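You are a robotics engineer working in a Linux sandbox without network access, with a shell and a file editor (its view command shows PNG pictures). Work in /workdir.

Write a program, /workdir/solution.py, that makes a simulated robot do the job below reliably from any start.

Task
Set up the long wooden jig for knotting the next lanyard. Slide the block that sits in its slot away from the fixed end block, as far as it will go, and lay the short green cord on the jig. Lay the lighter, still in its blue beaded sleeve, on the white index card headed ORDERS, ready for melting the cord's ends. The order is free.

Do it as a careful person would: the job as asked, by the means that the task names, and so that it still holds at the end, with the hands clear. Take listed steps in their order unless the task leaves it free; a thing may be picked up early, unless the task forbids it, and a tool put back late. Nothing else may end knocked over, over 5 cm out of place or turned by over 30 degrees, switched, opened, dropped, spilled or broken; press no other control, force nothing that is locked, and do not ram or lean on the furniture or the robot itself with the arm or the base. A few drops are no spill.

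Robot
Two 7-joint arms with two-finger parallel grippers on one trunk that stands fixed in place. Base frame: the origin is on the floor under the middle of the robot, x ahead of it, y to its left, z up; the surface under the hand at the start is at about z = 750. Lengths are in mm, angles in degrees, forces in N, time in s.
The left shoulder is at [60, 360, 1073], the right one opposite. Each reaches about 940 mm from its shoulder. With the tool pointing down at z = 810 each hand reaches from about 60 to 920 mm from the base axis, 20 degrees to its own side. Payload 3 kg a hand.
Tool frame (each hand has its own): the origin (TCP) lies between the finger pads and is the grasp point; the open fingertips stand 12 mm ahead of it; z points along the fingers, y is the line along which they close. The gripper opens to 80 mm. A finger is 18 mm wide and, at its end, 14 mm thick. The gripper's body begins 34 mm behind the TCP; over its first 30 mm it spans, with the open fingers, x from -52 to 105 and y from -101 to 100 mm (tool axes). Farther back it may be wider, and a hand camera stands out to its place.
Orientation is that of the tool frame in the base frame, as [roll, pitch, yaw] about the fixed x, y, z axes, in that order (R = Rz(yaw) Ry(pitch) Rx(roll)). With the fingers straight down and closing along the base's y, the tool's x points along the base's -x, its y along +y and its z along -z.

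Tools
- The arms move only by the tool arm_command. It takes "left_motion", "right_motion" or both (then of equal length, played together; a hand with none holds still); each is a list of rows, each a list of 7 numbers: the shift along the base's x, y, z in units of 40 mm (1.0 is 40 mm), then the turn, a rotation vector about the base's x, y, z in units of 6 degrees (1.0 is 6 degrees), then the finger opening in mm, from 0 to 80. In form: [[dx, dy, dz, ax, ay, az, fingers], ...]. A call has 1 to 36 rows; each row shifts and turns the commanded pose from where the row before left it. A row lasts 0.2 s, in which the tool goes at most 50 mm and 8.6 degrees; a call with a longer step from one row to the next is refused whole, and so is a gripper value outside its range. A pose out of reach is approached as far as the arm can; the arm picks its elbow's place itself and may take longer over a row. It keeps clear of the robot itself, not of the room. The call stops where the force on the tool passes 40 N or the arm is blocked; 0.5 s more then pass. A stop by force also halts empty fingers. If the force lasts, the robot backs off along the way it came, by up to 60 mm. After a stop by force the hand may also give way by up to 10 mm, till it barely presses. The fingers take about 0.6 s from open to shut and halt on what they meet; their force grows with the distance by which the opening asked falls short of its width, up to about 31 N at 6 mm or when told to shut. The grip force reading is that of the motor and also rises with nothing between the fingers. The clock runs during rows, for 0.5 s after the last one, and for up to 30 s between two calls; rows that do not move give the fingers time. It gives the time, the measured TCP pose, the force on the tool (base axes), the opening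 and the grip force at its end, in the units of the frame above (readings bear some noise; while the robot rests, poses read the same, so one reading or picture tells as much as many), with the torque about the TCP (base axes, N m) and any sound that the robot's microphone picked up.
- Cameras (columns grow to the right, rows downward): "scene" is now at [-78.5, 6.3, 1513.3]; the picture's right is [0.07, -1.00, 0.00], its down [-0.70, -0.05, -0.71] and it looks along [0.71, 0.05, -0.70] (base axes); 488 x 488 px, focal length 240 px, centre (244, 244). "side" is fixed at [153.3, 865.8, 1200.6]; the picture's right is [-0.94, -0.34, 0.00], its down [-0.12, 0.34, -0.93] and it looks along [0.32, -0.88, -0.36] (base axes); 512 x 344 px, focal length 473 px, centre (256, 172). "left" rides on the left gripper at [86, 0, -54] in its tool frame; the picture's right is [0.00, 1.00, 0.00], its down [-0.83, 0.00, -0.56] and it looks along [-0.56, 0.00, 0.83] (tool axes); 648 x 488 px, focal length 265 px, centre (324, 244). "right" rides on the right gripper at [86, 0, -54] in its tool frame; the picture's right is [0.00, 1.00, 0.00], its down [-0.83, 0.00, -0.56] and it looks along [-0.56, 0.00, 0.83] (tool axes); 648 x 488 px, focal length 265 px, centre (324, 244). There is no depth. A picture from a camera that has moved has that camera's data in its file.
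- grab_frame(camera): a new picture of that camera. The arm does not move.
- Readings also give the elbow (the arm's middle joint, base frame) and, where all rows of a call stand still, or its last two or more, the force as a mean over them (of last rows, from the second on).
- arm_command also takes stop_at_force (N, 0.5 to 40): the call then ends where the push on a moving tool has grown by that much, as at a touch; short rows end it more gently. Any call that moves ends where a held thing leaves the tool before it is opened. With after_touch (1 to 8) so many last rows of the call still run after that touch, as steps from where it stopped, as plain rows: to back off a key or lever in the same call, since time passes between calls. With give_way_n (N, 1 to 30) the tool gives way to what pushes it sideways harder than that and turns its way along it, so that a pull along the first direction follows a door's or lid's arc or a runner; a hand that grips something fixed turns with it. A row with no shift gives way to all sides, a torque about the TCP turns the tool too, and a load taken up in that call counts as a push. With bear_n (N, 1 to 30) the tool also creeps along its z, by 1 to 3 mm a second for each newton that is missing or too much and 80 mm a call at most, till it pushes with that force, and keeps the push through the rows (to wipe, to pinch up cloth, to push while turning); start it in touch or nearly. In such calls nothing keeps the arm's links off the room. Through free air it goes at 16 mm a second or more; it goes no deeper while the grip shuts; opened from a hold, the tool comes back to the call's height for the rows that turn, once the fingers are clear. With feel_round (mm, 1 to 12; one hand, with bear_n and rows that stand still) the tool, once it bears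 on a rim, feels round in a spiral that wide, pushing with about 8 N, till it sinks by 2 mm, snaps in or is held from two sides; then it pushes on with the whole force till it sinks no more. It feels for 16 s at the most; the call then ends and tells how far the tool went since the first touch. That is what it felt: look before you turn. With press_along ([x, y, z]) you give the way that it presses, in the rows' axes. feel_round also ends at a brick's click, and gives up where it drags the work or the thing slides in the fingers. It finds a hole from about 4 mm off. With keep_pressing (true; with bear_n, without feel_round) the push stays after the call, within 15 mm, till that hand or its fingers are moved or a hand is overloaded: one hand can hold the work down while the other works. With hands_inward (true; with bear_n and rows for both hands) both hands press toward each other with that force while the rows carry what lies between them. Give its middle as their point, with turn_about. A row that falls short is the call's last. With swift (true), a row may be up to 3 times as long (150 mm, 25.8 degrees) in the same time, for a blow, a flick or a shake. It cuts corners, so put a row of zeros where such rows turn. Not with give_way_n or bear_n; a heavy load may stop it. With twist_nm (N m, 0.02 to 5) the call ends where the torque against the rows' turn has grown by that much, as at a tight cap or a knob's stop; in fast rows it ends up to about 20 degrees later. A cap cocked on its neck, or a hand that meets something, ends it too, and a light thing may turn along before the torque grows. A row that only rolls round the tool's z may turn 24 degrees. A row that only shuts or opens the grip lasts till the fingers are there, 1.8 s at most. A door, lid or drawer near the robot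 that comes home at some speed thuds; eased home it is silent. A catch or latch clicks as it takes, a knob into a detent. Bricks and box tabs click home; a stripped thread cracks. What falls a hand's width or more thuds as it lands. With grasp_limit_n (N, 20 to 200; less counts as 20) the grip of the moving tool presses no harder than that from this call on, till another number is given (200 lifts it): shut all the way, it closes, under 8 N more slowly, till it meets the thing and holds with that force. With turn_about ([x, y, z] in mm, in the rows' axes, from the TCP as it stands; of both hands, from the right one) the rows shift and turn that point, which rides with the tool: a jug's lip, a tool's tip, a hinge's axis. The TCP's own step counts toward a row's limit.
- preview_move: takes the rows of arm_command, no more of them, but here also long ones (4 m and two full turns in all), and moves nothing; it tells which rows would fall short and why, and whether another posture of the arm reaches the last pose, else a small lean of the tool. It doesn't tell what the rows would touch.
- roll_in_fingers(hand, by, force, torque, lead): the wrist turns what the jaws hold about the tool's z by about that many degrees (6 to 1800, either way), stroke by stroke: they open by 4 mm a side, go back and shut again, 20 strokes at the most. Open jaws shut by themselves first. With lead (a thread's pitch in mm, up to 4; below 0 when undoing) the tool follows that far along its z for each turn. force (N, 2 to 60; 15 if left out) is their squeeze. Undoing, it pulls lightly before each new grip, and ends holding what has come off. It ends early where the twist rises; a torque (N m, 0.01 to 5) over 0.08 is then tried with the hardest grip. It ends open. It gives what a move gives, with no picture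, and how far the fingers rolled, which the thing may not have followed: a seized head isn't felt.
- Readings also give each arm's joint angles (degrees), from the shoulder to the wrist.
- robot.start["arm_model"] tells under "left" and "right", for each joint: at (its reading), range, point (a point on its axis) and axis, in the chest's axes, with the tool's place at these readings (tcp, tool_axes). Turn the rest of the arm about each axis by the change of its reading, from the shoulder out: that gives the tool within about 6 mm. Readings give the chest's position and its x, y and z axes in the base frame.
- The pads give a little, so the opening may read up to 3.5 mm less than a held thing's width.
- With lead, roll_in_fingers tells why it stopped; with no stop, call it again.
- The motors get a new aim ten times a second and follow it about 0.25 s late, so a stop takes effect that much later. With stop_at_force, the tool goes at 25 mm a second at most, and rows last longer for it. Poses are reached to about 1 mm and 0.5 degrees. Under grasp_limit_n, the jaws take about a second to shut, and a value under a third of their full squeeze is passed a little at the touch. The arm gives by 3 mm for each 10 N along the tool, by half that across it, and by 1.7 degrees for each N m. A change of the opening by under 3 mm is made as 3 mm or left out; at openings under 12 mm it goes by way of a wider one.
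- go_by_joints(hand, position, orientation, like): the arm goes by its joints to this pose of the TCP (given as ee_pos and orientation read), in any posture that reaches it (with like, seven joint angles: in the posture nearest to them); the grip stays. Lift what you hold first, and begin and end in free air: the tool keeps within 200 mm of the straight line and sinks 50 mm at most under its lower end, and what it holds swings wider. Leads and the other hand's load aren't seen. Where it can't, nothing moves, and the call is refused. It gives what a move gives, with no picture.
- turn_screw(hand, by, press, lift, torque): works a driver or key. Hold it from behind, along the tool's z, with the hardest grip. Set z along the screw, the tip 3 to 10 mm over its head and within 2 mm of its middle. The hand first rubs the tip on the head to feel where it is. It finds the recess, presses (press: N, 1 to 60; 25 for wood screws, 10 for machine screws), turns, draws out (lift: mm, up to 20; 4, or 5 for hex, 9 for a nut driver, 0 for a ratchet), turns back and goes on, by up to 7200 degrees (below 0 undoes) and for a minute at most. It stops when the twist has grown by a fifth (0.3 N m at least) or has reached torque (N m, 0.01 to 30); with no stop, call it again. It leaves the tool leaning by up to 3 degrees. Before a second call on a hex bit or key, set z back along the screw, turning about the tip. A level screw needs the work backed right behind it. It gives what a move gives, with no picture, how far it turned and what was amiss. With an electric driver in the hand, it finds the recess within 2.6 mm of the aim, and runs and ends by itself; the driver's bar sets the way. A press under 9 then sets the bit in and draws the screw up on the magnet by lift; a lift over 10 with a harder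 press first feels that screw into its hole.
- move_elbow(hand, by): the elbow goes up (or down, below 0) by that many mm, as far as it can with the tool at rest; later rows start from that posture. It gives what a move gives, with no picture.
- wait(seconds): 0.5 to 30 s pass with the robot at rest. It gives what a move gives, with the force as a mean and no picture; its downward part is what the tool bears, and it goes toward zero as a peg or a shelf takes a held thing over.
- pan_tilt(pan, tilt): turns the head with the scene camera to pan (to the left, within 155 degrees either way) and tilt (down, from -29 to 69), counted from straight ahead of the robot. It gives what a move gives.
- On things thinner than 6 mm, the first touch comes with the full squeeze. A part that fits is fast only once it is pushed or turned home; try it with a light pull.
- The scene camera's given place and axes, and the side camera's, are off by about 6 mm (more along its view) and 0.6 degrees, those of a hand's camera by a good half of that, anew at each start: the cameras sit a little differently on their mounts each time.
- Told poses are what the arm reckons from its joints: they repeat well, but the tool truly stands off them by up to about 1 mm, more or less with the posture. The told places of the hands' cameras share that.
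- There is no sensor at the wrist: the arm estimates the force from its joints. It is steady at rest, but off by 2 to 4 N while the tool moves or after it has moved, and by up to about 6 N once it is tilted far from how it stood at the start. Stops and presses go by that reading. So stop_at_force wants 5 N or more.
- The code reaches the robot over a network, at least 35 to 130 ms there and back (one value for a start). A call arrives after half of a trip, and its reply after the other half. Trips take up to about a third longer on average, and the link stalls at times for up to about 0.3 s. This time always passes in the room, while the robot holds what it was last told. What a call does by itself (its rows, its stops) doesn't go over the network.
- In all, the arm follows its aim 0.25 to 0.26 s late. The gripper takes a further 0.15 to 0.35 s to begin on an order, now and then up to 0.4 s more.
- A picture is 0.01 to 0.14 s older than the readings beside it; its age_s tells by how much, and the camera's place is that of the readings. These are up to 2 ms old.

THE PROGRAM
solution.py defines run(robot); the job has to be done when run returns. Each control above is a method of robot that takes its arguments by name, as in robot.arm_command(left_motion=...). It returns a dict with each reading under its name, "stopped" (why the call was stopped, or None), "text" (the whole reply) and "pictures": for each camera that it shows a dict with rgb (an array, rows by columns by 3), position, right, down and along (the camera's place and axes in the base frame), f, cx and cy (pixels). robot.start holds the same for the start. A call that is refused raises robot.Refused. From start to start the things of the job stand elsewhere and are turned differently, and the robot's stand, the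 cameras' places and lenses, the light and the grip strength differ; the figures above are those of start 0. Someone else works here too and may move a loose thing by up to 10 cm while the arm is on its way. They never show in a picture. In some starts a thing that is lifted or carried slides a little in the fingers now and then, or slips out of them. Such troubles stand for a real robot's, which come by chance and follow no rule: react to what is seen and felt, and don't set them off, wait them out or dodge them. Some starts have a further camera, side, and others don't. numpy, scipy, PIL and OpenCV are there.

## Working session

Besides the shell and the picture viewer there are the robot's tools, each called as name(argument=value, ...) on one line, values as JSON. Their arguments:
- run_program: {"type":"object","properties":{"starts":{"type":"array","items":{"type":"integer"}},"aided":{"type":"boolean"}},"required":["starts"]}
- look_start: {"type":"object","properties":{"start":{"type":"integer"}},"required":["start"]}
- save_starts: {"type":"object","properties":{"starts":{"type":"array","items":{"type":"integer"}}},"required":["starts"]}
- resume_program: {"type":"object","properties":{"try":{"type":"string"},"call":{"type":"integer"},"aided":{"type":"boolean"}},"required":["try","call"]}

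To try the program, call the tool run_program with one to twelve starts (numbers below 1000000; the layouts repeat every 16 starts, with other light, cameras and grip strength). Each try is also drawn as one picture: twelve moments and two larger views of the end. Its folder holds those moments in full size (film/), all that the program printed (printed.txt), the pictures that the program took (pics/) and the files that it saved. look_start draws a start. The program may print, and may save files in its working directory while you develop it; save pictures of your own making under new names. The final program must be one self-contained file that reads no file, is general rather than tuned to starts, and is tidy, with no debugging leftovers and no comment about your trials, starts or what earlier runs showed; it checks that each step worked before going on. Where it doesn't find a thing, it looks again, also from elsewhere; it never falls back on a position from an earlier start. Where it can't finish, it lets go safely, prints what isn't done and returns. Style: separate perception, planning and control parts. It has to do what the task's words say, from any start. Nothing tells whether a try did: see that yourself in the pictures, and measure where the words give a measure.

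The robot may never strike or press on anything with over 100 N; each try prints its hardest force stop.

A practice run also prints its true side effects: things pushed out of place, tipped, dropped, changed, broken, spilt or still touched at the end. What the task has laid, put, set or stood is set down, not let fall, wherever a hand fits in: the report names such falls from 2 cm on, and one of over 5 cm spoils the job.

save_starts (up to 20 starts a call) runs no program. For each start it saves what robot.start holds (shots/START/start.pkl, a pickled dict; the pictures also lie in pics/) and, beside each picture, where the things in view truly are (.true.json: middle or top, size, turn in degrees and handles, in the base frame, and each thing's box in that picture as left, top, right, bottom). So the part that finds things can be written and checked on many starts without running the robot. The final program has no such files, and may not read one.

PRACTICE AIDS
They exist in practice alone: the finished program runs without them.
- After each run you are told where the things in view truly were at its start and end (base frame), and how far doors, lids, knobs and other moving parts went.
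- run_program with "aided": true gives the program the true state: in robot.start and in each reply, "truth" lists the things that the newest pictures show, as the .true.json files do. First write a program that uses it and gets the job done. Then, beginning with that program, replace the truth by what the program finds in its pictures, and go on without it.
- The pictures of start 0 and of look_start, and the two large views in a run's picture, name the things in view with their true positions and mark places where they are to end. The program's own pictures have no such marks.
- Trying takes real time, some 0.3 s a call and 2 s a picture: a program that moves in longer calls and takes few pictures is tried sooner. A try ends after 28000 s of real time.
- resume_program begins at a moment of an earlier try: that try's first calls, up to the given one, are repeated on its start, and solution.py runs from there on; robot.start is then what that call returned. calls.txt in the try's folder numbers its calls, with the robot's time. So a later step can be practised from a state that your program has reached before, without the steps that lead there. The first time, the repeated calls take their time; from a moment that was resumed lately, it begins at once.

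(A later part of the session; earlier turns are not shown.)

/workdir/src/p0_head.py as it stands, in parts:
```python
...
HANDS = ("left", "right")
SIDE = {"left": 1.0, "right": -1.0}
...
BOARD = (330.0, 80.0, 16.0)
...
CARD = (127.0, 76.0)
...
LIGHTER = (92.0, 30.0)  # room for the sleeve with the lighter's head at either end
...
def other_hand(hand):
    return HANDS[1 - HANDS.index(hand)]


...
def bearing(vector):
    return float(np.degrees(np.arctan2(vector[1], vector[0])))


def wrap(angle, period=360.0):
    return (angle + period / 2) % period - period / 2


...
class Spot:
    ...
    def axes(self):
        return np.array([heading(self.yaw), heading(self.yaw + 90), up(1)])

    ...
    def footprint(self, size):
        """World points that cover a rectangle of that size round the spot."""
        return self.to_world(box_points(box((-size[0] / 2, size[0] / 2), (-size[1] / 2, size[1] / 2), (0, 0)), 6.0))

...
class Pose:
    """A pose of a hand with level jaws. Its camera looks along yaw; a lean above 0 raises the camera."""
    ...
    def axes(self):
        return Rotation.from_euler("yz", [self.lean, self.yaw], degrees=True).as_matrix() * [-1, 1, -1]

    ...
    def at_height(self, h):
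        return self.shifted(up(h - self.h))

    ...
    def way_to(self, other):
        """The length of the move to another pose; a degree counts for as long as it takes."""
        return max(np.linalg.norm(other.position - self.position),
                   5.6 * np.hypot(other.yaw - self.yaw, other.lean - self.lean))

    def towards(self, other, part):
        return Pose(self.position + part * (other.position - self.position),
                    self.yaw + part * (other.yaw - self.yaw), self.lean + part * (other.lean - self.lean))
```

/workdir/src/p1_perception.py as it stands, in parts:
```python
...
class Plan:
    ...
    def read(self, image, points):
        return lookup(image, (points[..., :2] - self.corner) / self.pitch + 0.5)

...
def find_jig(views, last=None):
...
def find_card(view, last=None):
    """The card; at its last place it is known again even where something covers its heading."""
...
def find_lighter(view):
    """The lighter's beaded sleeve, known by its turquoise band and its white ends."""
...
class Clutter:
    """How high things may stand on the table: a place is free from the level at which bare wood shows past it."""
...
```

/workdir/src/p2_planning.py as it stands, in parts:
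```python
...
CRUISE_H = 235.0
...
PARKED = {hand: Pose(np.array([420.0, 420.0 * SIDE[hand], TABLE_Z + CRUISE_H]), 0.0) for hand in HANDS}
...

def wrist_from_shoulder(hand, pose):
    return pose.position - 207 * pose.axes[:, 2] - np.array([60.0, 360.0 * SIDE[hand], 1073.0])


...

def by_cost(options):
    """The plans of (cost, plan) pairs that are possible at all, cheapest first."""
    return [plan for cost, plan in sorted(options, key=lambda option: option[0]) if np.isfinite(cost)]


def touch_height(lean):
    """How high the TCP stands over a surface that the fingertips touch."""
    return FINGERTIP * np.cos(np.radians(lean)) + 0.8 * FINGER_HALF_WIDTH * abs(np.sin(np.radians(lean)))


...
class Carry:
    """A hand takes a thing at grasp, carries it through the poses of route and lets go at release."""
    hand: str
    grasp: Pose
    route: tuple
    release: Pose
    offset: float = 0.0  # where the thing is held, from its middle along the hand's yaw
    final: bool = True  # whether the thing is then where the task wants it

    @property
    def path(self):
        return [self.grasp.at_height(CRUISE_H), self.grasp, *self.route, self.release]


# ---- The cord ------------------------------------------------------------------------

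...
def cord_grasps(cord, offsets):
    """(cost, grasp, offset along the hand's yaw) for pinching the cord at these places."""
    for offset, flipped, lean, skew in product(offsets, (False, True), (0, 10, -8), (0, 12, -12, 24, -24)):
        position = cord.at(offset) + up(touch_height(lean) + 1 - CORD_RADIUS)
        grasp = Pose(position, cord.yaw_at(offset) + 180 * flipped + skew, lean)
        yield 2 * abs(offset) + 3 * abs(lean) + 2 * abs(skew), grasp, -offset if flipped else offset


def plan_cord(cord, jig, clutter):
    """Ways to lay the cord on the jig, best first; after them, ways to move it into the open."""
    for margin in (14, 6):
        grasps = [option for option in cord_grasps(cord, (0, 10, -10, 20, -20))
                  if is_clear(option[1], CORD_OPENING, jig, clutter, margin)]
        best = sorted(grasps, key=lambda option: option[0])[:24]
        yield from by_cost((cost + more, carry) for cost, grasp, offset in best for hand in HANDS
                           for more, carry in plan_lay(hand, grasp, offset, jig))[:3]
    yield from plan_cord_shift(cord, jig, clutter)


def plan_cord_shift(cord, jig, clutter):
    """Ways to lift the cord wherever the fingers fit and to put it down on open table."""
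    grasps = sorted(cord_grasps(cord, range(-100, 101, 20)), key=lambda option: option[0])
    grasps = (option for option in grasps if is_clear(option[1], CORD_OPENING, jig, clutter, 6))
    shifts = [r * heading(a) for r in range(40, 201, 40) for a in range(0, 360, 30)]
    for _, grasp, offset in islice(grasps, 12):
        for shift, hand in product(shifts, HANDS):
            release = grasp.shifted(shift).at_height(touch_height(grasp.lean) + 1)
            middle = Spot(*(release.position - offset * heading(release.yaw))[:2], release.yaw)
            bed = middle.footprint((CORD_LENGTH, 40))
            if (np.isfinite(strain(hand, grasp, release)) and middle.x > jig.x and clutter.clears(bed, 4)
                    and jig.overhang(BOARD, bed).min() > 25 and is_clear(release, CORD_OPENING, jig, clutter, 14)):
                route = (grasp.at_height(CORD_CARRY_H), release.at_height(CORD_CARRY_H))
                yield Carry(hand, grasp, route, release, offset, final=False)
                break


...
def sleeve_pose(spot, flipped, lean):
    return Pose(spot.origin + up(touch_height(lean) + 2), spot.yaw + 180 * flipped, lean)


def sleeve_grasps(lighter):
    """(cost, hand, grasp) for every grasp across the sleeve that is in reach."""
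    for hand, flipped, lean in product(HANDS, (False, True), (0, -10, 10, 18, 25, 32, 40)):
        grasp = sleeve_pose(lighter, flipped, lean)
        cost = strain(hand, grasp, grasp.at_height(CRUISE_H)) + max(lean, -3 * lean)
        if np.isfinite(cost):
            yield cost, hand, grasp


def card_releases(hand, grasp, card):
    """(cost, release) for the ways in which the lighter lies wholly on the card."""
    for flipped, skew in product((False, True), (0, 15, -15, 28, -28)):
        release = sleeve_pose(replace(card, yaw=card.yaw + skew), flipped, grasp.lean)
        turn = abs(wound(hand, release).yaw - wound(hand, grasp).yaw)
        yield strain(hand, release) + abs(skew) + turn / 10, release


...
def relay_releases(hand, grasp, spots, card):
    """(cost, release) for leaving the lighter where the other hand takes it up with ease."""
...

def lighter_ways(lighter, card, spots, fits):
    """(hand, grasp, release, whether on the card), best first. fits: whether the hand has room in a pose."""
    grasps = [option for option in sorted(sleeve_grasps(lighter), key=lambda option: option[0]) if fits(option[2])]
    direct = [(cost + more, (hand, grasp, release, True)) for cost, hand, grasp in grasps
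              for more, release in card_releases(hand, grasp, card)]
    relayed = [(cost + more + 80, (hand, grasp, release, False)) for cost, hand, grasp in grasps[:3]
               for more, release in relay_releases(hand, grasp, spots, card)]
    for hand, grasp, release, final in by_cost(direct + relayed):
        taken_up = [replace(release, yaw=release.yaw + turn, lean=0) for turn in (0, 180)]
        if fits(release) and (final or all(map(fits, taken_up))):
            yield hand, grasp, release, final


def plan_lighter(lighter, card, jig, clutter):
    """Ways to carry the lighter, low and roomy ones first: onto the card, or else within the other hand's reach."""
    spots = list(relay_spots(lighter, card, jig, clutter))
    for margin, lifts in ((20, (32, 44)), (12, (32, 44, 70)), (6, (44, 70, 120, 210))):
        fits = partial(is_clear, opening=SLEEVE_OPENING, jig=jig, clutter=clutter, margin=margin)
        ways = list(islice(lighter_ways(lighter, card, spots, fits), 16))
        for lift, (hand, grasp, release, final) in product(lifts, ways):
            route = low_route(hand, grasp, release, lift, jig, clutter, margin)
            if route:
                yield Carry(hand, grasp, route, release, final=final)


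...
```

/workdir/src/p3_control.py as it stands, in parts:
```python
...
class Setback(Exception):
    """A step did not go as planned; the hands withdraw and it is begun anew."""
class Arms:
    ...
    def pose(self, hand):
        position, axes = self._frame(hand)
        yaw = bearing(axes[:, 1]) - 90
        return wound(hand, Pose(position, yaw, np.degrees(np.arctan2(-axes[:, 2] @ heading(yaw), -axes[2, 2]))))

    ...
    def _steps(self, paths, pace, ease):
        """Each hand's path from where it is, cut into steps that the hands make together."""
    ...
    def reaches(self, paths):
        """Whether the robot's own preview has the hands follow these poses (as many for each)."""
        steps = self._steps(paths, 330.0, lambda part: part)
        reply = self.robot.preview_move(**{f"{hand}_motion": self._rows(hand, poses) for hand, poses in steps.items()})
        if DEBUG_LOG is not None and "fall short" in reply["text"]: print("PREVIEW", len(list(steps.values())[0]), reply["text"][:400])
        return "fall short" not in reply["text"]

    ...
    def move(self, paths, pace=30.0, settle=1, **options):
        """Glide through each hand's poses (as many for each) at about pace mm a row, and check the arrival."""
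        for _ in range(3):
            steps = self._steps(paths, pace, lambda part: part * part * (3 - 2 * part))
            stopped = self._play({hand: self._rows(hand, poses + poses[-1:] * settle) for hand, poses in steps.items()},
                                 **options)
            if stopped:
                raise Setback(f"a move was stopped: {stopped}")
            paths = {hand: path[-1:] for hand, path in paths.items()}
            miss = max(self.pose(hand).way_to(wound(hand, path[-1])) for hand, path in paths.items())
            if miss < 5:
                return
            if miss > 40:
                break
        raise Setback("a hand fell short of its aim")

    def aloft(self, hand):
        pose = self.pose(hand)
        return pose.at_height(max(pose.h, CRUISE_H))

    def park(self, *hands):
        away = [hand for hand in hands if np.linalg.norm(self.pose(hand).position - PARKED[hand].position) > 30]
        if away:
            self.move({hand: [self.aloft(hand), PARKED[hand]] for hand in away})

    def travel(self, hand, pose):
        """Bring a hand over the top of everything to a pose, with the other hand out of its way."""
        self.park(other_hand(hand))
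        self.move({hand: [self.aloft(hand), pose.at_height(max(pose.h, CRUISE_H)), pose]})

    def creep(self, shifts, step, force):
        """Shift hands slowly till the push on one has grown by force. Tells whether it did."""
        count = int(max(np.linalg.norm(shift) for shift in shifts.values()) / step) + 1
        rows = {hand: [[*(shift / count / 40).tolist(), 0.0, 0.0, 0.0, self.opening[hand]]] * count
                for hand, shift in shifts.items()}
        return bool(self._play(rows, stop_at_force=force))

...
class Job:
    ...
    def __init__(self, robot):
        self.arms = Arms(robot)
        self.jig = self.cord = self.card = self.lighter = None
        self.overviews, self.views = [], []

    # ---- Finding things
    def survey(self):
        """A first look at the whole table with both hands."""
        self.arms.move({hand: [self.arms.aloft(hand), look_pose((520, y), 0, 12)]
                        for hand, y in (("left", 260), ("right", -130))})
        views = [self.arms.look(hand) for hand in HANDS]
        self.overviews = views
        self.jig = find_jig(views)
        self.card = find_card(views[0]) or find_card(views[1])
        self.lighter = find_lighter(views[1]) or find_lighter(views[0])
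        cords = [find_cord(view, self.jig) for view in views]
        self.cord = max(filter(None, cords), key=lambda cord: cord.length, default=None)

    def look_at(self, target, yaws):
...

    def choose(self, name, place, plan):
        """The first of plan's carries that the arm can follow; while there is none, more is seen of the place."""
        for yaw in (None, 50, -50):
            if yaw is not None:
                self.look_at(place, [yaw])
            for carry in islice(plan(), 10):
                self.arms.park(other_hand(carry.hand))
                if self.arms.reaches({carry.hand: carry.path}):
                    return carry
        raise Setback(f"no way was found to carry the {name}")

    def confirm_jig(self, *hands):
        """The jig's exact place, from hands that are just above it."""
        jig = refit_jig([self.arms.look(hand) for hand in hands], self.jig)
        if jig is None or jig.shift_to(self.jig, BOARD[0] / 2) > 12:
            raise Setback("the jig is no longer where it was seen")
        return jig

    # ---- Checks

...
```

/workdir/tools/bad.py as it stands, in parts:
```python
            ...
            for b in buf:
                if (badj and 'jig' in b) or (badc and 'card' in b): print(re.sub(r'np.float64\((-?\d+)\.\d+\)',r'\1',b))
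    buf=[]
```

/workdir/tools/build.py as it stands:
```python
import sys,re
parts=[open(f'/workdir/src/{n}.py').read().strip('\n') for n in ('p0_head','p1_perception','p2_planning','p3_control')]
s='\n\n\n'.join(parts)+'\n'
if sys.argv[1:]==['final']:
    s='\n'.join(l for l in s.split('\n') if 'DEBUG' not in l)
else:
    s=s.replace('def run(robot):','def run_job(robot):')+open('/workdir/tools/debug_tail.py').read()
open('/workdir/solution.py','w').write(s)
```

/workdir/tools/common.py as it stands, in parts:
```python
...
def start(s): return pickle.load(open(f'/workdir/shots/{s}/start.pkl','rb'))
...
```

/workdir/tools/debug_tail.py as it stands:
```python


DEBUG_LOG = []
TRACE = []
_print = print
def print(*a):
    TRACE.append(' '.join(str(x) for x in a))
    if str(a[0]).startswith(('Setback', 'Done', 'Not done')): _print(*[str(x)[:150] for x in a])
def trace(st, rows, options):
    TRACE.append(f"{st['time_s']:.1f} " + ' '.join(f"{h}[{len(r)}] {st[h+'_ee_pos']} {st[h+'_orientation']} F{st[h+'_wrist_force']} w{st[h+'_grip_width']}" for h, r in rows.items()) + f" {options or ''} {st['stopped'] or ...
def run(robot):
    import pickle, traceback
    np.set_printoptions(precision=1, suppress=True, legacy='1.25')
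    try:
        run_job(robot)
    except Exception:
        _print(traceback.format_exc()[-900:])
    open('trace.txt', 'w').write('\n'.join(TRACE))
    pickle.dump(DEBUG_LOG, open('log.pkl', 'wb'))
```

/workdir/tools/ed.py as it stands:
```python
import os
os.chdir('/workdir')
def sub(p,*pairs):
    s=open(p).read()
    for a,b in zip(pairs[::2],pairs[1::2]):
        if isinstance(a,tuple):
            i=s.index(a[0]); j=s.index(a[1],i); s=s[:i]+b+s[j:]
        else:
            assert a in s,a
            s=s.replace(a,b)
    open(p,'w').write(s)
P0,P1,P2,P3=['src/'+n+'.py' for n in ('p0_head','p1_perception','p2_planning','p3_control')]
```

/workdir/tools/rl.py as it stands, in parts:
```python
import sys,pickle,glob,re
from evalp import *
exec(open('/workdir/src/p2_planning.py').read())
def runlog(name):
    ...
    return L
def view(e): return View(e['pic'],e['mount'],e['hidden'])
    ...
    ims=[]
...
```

```bash
cd /workdir && grep -h "CARD FROM" runs/01[12]_*/trace.txt | grep -c None; grep -A32 -m1 "LIGHTER PLAN" runs/012_start102/trace.txt | sed 's/route=.*release=/ /; s/position=array//g; s/np.float64//g; s/stopped in row.*/STOP/' | cut -c1-220; cd tools; python3 rl.py 012_start102; python3 - <<'E'
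import pickle
s=pickle.load(open('/workdir/shots/0/start.pkl','rb'))
print([j['range'] for j in s['arm_model']['right']['joints']] if 'joints' in s['arm_model']['right'] else s['arm_model']['right'])
E
```

```text
0
LIGHTER PLAN Carry(hand='right', grasp=Pose(([774.1, -50.2, 765.1]), yaw=42.0, lean=-10),  Pose(([600. ,  80. , 765.1]), yaw=42.0, lean=-10), offset=0.0, final=False)
113.8 right[16] [774.1, -50.0, 860.4] [-179.8, 10.2, -137.8] F[0.0, 0.9, 1.1] w79.8  
115.0 right[3] [774.2, -50.6, 829.6] [-179.9, 10.0, -140.1] F[-0.8, 0.0, 0.8] w51.8  
118.0 right[12] [774.4, -50.8, 772.9] [-179.9, 10.0, -140.0] F[0.7, 0.5, 2.3] w51.8 {'stop_at_force': 6.0} 
120.2 right[9] [774.3, -51.2, 763.5] [-180.0, 10.0, -140.0] F[0.0, 0.9, 2.8] w51.8 {'stop_at_force': 6.0} STOP
120.9 right[1] [774.4, -51.3, 765.9] [-179.9, 10.0, -140.0] F[0.0, 1.5, 2.5] w51.8  
123.1 right[3] [774.3, -51.5, 765.7] [-179.9, 10.0, -140.1] F[-0.3, 1.2, 2.5] w27.5  
127.7 right[20] [599.7, 80.9, 796.3] [179.8, 9.9, -138.0] F[-0.1, -1.0, 1.3] w27.5  
129.2 right[5] [600.1, 80.4, 774.8] [179.8, 9.9, -138.0] F[0.3, -0.2, 1.4] w27.5 {'stop_at_force': 6.0} 
131.3 right[9] [600.7, 80.3, 765.5] [179.8, 9.9, -138.0] F[-0.2, 0.4, 2.1] w27.5 {'stop_at_force': 6.0} STOP
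132.0 right[1] [600.8, 80.4, 765.5] [179.8, 9.9, -138.0] F[0.2, 0.4, 2.2] w27.5  
133.6 right[3] [599.6, 80.2, 765.6] [179.8, 9.9, -138.0] F[0.4, 0.7, 2.5] w51.5  
135.9 right[9] [600.3, 80.3, 984.9] [179.8, 9.9, -138.0] F[-0.3, -0.2, -0.4] w51.5  
137.8 right[3] [600.2, 80.5, 985.2] [179.8, 9.9, -138.0] F[-0.8, -0.3, -0.2] w79.5  
142.4 right[20] [420.0, -419.3, 985.3] [179.9, 0.0, -179.8] F[0.5, -0.9, 1.6] w79.5  
145.1 left[11] [635.0, 390.9, 985.1] [-179.8, -22.0, -179.9] F[0.2, -0.4, 1.5] w80.0  
148.5 left[14] [637.9, 80.4, 985.0] [179.6, -22.1, -179.8] F[1.6, -0.8, -0.5] w80.0  
LIGHTER PLAN Carry(hand='left', grasp=Pose(([600.2,  83.2, 764. ]), yaw=224.0, lean=0),  Pose(([596.3, 390.6, 764. ]), yaw=251.71974053891904, lean=0), offset=0.0, final=True)
156.7 left[33] [600.1, 83.1, 860.2] [-179.9, 0.3, 43.7] F[1.2, -0.8, 1.9] w80.0  
158.0 left[3] [599.1, 82.1, 830.0] [-180.0, 0.0, 42.4] F[0.3, -1.3, 2.4] w52.0  
160.9 left[12] [599.1, 82.2, 772.5] [-180.0, 0.0, 42.4] F[0.9, -0.9, 0.8] w52.0 {'stop_at_force': 6.0} 
163.1 left[9] [599.5, 81.5, 761.9] [-180.0, 0.0, 42.4] F[2.7, -1.2, 2.2] w52.0 {'stop_at_force': 6.0} STOP
163.9 left[1] [599.2, 81.6, 764.0] [179.9, 0.0, 42.4] F[1.7, -1.8, 0.6] w52.0  
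165.6 left[3] [598.9, 82.5, 764.0] [179.9, 0.0, 42.4] F[2.3, -2.2, 0.6] w27.5  
171.3 left[26] [596.4, 390.1, 795.6] [-179.8, -0.2, 71.3] F[-0.6, -2.0, 0.1] w27.5  
CARD FROM ABOVE Spot(x=595.7839838487936, y=391.5082150929468, yaw=86.73915633763828) Spot(x=596.3226532592682, y=390.5676487280003, yaw=86.71974053891903)
172.4 left[2] [596.0, 391.3, 795.5] [-179.8, -0.2, 71.8] F[-0.7, -2.1, -0.2] w27.5  
173.9 left[5] [596.6, 391.4, 773.0] [-179.8, -0.2, 71.7] F[0.9, -1.2, 1.5] w27.5 {'stop_at_force': 6.0} 
175.6 left[9] [595.8, 390.5, 766.3] [-179.8, -0.1, 71.8] F[-0.4, -0.6, 1.8] w27.5 {'stop_at_force': 6.0} STOP
176.3 left[1] [595.7, 391.7, 767.3] [-179.8, -0.2, 71.8] F[-0.2, -1.0, 0.2] w27.5  
177.8 left[3] [595.9, 391.2, 767.0] [179.9, 0.2, 71.8] F[0.0, -0.6, 0.9] w52.5  
180.2 left[9] [595.7, 390.8, 984.9] [179.8, 0.2, 71.8] F[0.0, -0.6, -0.4] w52.5  
181.7 left[3] [595.6, 390.9, 984.8] [179.9, 0.2, 71.8] F[0.2, -0.6, -0.1] w80.0  
[(0, 'l', 2.4), (1, 'r', 2.4), (2, 'r', 9.7), (3, 'l', 16.9), (4, 'r', 16.9), (5, 'r', 43.5), (6, 'r', 47.3), (7, 'l', 57.5), (8, 'l', 76.2), (9, 'l', 93.1), (10, 'l', 101.8), (11, 'r', 108.9), (12, 'r', 113.8), (13, 'l', 145.1), (14, 'l', 148.5), (15, 'l', 156.7), (16, 'l', 171.3), (17, 'r', 190.6), (18, 'l', 197.3)]
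{'at': [16.37, -2.4, 4.7, 125.6, 0.23, 56.82, 20.95], 'range': [[-164.0, 164.0], [-99.0, 99.0], [-164.0, 164.0], [6.0, 174.0], [-164.0, 164.0], [-33.0, 179.0], [-209.0, 119.0]], 'point': [[60.0, -360.0, 0.0], [60.0, -360.0, 0.0], [47.3, -363.7, 315.7], [124.2, -334.1, 319.2], [466.4, -202.8, 177.9], [466.4, -202.8, 177.9], [548.5, -171.4, 70.8]], 'axis': [[0.0, 0.0, 1.0], [-0.2819, 0.9594, 0.0], [-0.0401, -0.0118, 0.9991], [-0.3594, 0.9332, -0.0034], [0.7814, 0.299, -0.5477], [-0.3574, 0.934, -0.0001], [-0.0005, -0.0003, -1.0]], 'slides': [False, False, False, False, False, False, False], 'tcp': [548.5, -171.4, -29.2], 'tool_axes': [[-1.0, 0.0002, 0.0005], [0.0002, 1.0, -0.0003], [-0.0005, -0.0003, -1.0]]}
```

```bash
cd /workdir/tools && python3 - <<'E'
from rl import *
import cv2
L=runlog('012_start102')
ims=[]
for i,(x0,y0,x1,y1) in ((15,(160,130,488,380)),(16,(160,200,488,450)),(18,(224,140,424,292))):
    im=np.ascontiguousarray(L[i]['pic']['rgb'][y0:y1,x0:x1]); ims.append(cv2.resize(im,(520,396),interpolation=cv2.INTER_CUBIC))
cv2.imwrite('/workdir/pics/m.png',np.hstack(ims)[...,::-1])
print(find_lighter(view(L[18])), find_card(view(L[18])))
E
```

```text
Spot(x=np.float64(611.029074234645), y=np.float64(390.2333160494596), yaw=np.float64(72.0)) None
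```

View /workdir/pics/m.png

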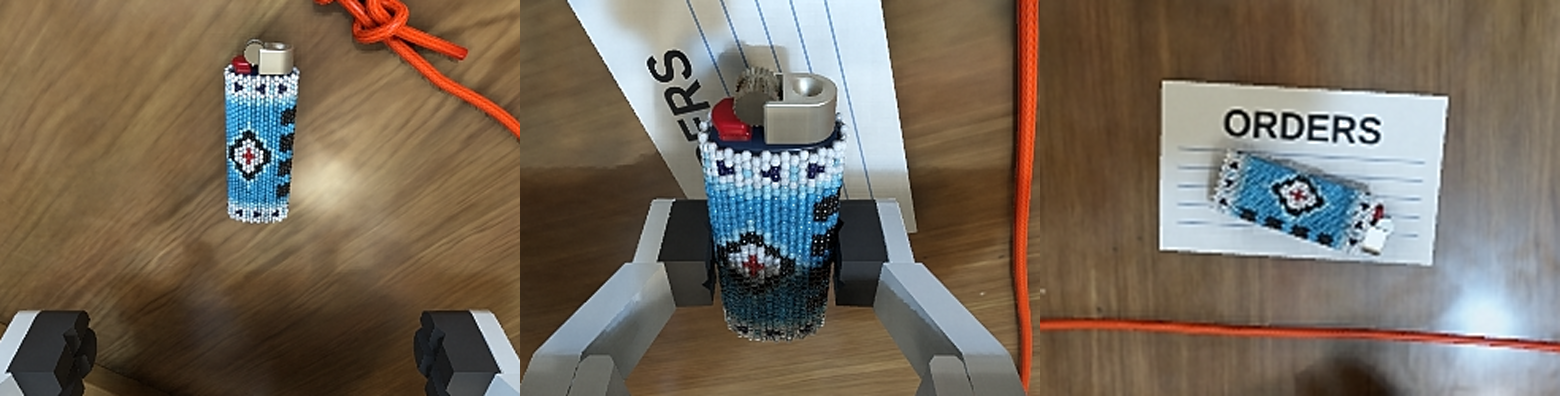

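```bash
cd /workdir/tools && python3 - <<'E'
from ed import *
sub(P2,
("def wrist_from_shoulder", "def by_cost"),
'''def shoulder(hand):
    return np.array([60.0, 360.0 * SIDE[hand], 1073.0])


def wrist_from_shoulder(hand, pose):
    return pose.position - 207 * pose.axes[:, 2] - shoulder(hand)


def wrist_span(hand, pose):
    """The distance that the upper arm and the forearm have to bridge."""
    x, y, z = wrist_from_shoulder(hand, pose)
    return np.hypot(np.hypot(x, y) - 88, z)


def wrist_turn(hand, pose):
    """The last joint's angle from the middle of its range."""
    return wrap(pose.yaw - bearing(wrist_from_shoulder(hand, pose)) + 45 * SIDE[hand])


def wound(hand, pose):
    """The same pose with its yaw counted the way the wrist has to wind to get there."""
    return replace(pose, yaw=bearing(wrist_from_shoulder(hand, pose)) - 45 * SIDE[hand] + wrist_turn(hand, pose))


def strain(hand, *poses):
    """0 where all the poses are in easy reach, rising near its limits, infinite beyond them."""
    spans = [wrist_span(hand, pose) for pose in poses]
    turn = max(abs(wrist_turn(hand, pose)) for pose in poses)
    slack = np.array([716 - max(spans), (min(spans) - 168) / 2, 2 * (161 - turn)])
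    return np.inf if slack.min() < 0 else float((np.maximum(50 - slack, 0) ** 2).sum() / 35)


def aloft(pose):
    return pose.at_height(max(pose.h, CRUISE_H))


def drawn_in(hand, pose):
    """An upright pose near this one, at which the wrist can turn freely."""
    out = (pose.position - shoulder(hand)) * [1, 1, 0]
    return Pose(pose.position - out * max(1 - 720 / np.linalg.norm(out), 0), pose.yaw)


def way_aloft(hand, start, end):
    """Poses that lead over the top of everything, from above start to above end."""
    first, last = (wound(hand, aloft(pose)) for pose in (start, end))
    spans = [wrist_span(hand, first.towards(last, part)) for part in np.linspace(0, 1, 9)]
    if max(spans) > max(spans[0], spans[-1], 680):
        return [first, drawn_in(hand, first), drawn_in(hand, last), last]
    return [first, last]


''',
("    @property\n    def path(self):", "# ---- The cord ---"),
'''    def path(self, start):
        return [*way_aloft(self.hand, start, self.grasp), self.grasp, *self.route, self.release]

    def begins_like(self, other):
        return self.hand == other.hand and wound(self.hand, self.grasp).way_to(wound(self.hand, other.grasp)) < 20


''',
("def sleeve_grasps(lighter):", "def card_releases"),
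'''def sleeve_grasps(lighter):
    """(cost, hand, grasp) for every grasp across the sleeve that is in reach."""
    for hand, flipped, lean, skew in product(HANDS, (False, True), (0, -10, 10, 18, 25, 32, 40), (0, 8, -8)):
        grasp = sleeve_pose(replace(lighter, yaw=lighter.yaw + skew), flipped, lean)
        cost = strain(hand, grasp, aloft(grasp)) + max(lean, -3 * lean) + 3 * abs(skew)
        if np.isfinite(cost):
            yield cost, hand, grasp


''',
("def lighter_ways(", "def plan_lighter"),
'''def lighter_ways(lighter, card, spots, fits):
    """(hand, grasp, release, whether on the card), best first. fits: whether the hand has room in a pose."""
    def fits_both_hands(release):
        return fits(release) and all(fits(replace(release, yaw=release.yaw + turn, lean=0)) for turn in (0, 180))

    grasps = (option for option in cheapest(sleeve_grasps(lighter)) if fits(option[2]))
    options = []
    for cost, hand, grasp in islice(grasps, 8):
        for final, releases, has_room in ((True, card_releases(hand, grasp, card), fits),
                                          (False, relay_releases(hand, grasp, spots, card), fits_both_hands)):
            roomy = (option for option in cheapest(releases) if has_room(option[1]))
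            options += [(cost + more + (0 if final else 80), (hand, grasp, release, final))
                        for more, release in islice(roomy, 3)]
    return by_cost(options)


''',
"        ways = list(islice(lighter_ways(lighter, card, spots, fits), 16))\n        for lift, (hand, grasp, release, final) in product(lifts, ways):",
"        for lift, (hand, grasp, release, final) in product(lifts, lighter_ways(lighter, card, spots, fits)):",
('''def by_cost(options):''', "def touch_height"),
'''def cheapest(options):
    """The options, which each begin with their cost, that are possible at all, cheapest first."""
    return sorted((option for option in options if np.isfinite(option[0])), key=lambda option: option[0])


def by_cost(options):
    """The plans of (cost, plan) pairs, cheapest first."""
    return [plan for _, plan in cheapest(options)]


''',
"        best = sorted(grasps, key=lambda option: option[0])[:24]\n", "        best = cheapest(grasps)[:24]\n",
"    grasps = sorted(cord_grasps(cord, range(-100, 101, 20)), key=lambda option: option[0])\n", "    grasps = cheapest(cord_grasps(cord, range(-100, 101, 20)))\n",
)
sub(P3,
("    def aloft(self, hand):", "    def creep("),
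'''    def park(self, *hands):
        away = [hand for hand in hands if np.linalg.norm(self.pose(hand).position - PARKED[hand].position) > 30]
        if away:
            self.move({hand: [aloft(self.pose(hand)), PARKED[hand]] for hand in away})

    def travel(self, hand, pose):
        """Bring a hand over the top of everything to a pose, with the other hand out of its way."""
        self.park(other_hand(hand))
        self.move({hand: [*way_aloft(hand, self.pose(hand), pose), pose]})

''',
"self.arms.aloft(hand)", "aloft(self.arms.pose(hand))",
"arms.aloft(hand)", "aloft(arms.pose(hand))",
("    def choose(self, name, place, plan):", "    def confirm_jig"),
'''    def choose(self, name, place, plan):
        """The first of plan's carries that the arm can follow; while there is none, more is seen of the place.

        A grasp that has been tried in vain is taken again only where there is no other.
        """
        def untried(carry):
            return not any(carry.begins_like(other) for other in self.tried)

        for yaw, suits in ((None, untried), (50, untried), (-50, untried), (None, bool)):
            if yaw is not None:
                self.look_at(place, [yaw])
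            for carry in islice(filter(suits, plan()), 12):
                self.arms.park(other_hand(carry.hand))
                if self.arms.reaches({carry.hand: carry.path(self.arms.pose(carry.hand))}):
                    self.tried.append(carry)
                    return carry
        raise Setback(f"no way was found to carry the {name}")

''',
"        self.overviews, self.views = [], []\n", "        self.overviews, self.views, self.tried = [], [], []\n",
"        for _ in range(3):\n            steps = self._steps(paths, pace", "        for _ in range(4):\n            steps = self._steps(paths, pace",
"            if miss > 40:\n                break\n", "            if miss > 40:\n                break\n            settle += 2\n",
)
s=open('/workdir/tools/debug_tail.py').read()
s=s.replace('''w{st[h+'_grip_width']}"''','''w{st[h+'_grip_width']} q{[round(q) for q in st[h+'_joint angles']]}"''')
open('/workdir/tools/debug_tail.py','w').write(s)
E
cd /workdir && python3 tools/build.py && python3 - <<'E'
import pickle
s=pickle.load(open('/workdir/shots/0/start.pkl','rb')); print([k for k in s if 'joint' in k])
E
cd tools; cat > t5.py <<'E'
import sys,time
from rl import *
import re
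for name in sys.argv[1:]:
    L=runlog(name); tr=open(glob.glob(f'/workdir/runs/{name}*/trace.txt')[0]).read()
    V=[view(e) for e in L[:13]]
    jig=card=lig=None
    for v in V[:6]: jig=find_jig([v],jig) or jig
    jig=replace(jig,slider_u=114.)
    for v in V: card=card or find_card(v)
    for v in V[:12]: lig=find_lighter(v) or lig
    t=time.time()
    cl=Clutter(V[:2]+V[7:12],[(jig.footprint(BOARD),28),(lig.footprint(LIGHTER),12),(card.footprint(CARD),10)])
    print(name,lig)
    for c in islice(plan_lighter(lig,card,jig,cl),5):
        print('  ',c.hand,round(c.grasp.yaw),c.grasp.lean,'span',round(wrist_span(c.hand,c.grasp)),'turn',round(wrist_turn(c.hand,c.grasp)),c.release.position.round(),round(c.release.yaw),c.final,round(c.route[0].h),len(c.route),round(time.time()-t,1))
E
python3 t5.py 012_start107 012_start112 012_start104
```

```text
['left_joint angles', 'right_joint angles']
012_start107 Spot(x=np.float64(823.7378044644686), y=np.float64(1.2408548766642897), yaw=np.float64(40.0))
   left 212 32 span 714 turn -71 [633. 381. 766.] 306 True 48 2 1.4
   left 212 32 span 714 turn -71 [633. 381. 766.] 291 True 48 2 1.4
   left 212 32 span 714 turn -71 [633. 381. 766.] 278 True 48 2 1.4
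   right 212 25 span 681 turn 142 [660.  60. 766.] 212 False 48 2 1.4
   right 212 25 span 681 turn 142 [660.  40. 766.] 212 False 48 2 1.4
012_start112 Spot(x=np.float64(824.1772339787735), y=np.float64(-49.61697669020274), yaw=np.float64(42.0))
   right 214 25 span 662 turn 148 [640. 140. 766.] 214 False 48 2 1.6
   right 214 25 span 662 turn 148 [640. 160. 766.] 214 False 48 2 1.6
   right 214 18 span 683 turn 148 [640. 140. 766.] 214 False 48 2 1.6
   right 214 25 span 662 turn 148 [640. 180. 766.] 214 False 48 2 1.7
   right 214 18 span 683 turn 148 [640. 160. 766.] 214 False 48 2 1.7
012_start104 Spot(x=np.float64(823.3937103861667), y=np.float64(-100.34535982167871), yaw=np.float64(42.0))
   right 214 32 span 627 turn 153 [643. 311. 766.] 233 True 48 2 1.2
   right 42 -10 span 693 turn -21 [660. -40. 765.] 42 False 47 2 1.2
   right 42 -10 span 693 turn -21 [660. -60. 765.] 42 False 47 2 1.2
   right 42 -10 span 693 turn -21 [660. -80. 765.] 42 False 47 2 1.2
   right 214 32 span 627 turn 153 [643. 311. 766.] 220 True 48 2 1.2
```

```bash
cd /workdir/tools && python3 - <<'E'
from ed import *
sub(P2,
"max(lean, -3 * lean) + 3 * abs(skew)", "max(lean ** 2 / 15, -3 * lean) + 3 * abs(skew)",
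"(0 if final else 80)", "(0 if final else 30)",
"[716 - max(spans)", "[714 - max(spans)",
"yield strain(hand, release) + abs(skew) + turn / 10, release", "yield strain(hand, release) + 2 * abs(skew) + turn / 10, release",
)
E
python3 t5.py 012_start107 012_start112 012_start104 | cut -c1-90; cd ..; python3 tools/build.py
```

```text
012_start107 Spot(x=np.float64(823.7378044644686), y=np.float64(1.2408548766642897), yaw=n
   right 212 25 span 681 turn 142 [660.  60. 766.] 212 False 48 2 1.4
   right 212 25 span 681 turn 142 [660.  40. 766.] 212 False 48 2 1.4
   right 212 25 span 681 turn 142 [660.  20. 766.] 212 False 48 2 1.4
   right 220 25 span 683 turn 151 [640. 120. 766.] 220 False 48 2 1.4
   right 220 25 span 683 turn 151 [640. 100. 766.] 220 False 48 2 1.4
012_start112 Spot(x=np.float64(824.1772339787735), y=np.float64(-49.61697669020274), yaw=n
   right 214 18 span 683 turn 148 [640. 140. 766.] 214 False 48 2 1.0
   right 214 18 span 683 turn 148 [640. 160. 766.] 214 False 48 2 1.0
   right 214 18 span 683 turn 148 [640. 180. 766.] 214 False 48 2 1.0
   right 214 25 span 662 turn 148 [640. 140. 766.] 214 False 48 2 1.1
   right 214 25 span 662 turn 148 [640. 160. 766.] 214 False 48 2 1.1
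012_start104 Spot(x=np.float64(823.3937103861667), y=np.float64(-100.34535982167871), yaw=
   right 42 -10 span 693 turn -21 [660. -40. 765.] 42 False 47 2 1.1
   right 42 -10 span 693 turn -21 [660. -60. 765.] 42 False 47 2 1.1
   right 42 -10 span 693 turn -21 [660. -80. 765.] 42 False 47 2 1.1
   right 214 18 span 666 turn 152 [640.  20. 766.] 214 False 48 2 1.1
   right 214 18 span 666 turn 152 [640.  40. 766.] 214 False 48 2 1.1
```

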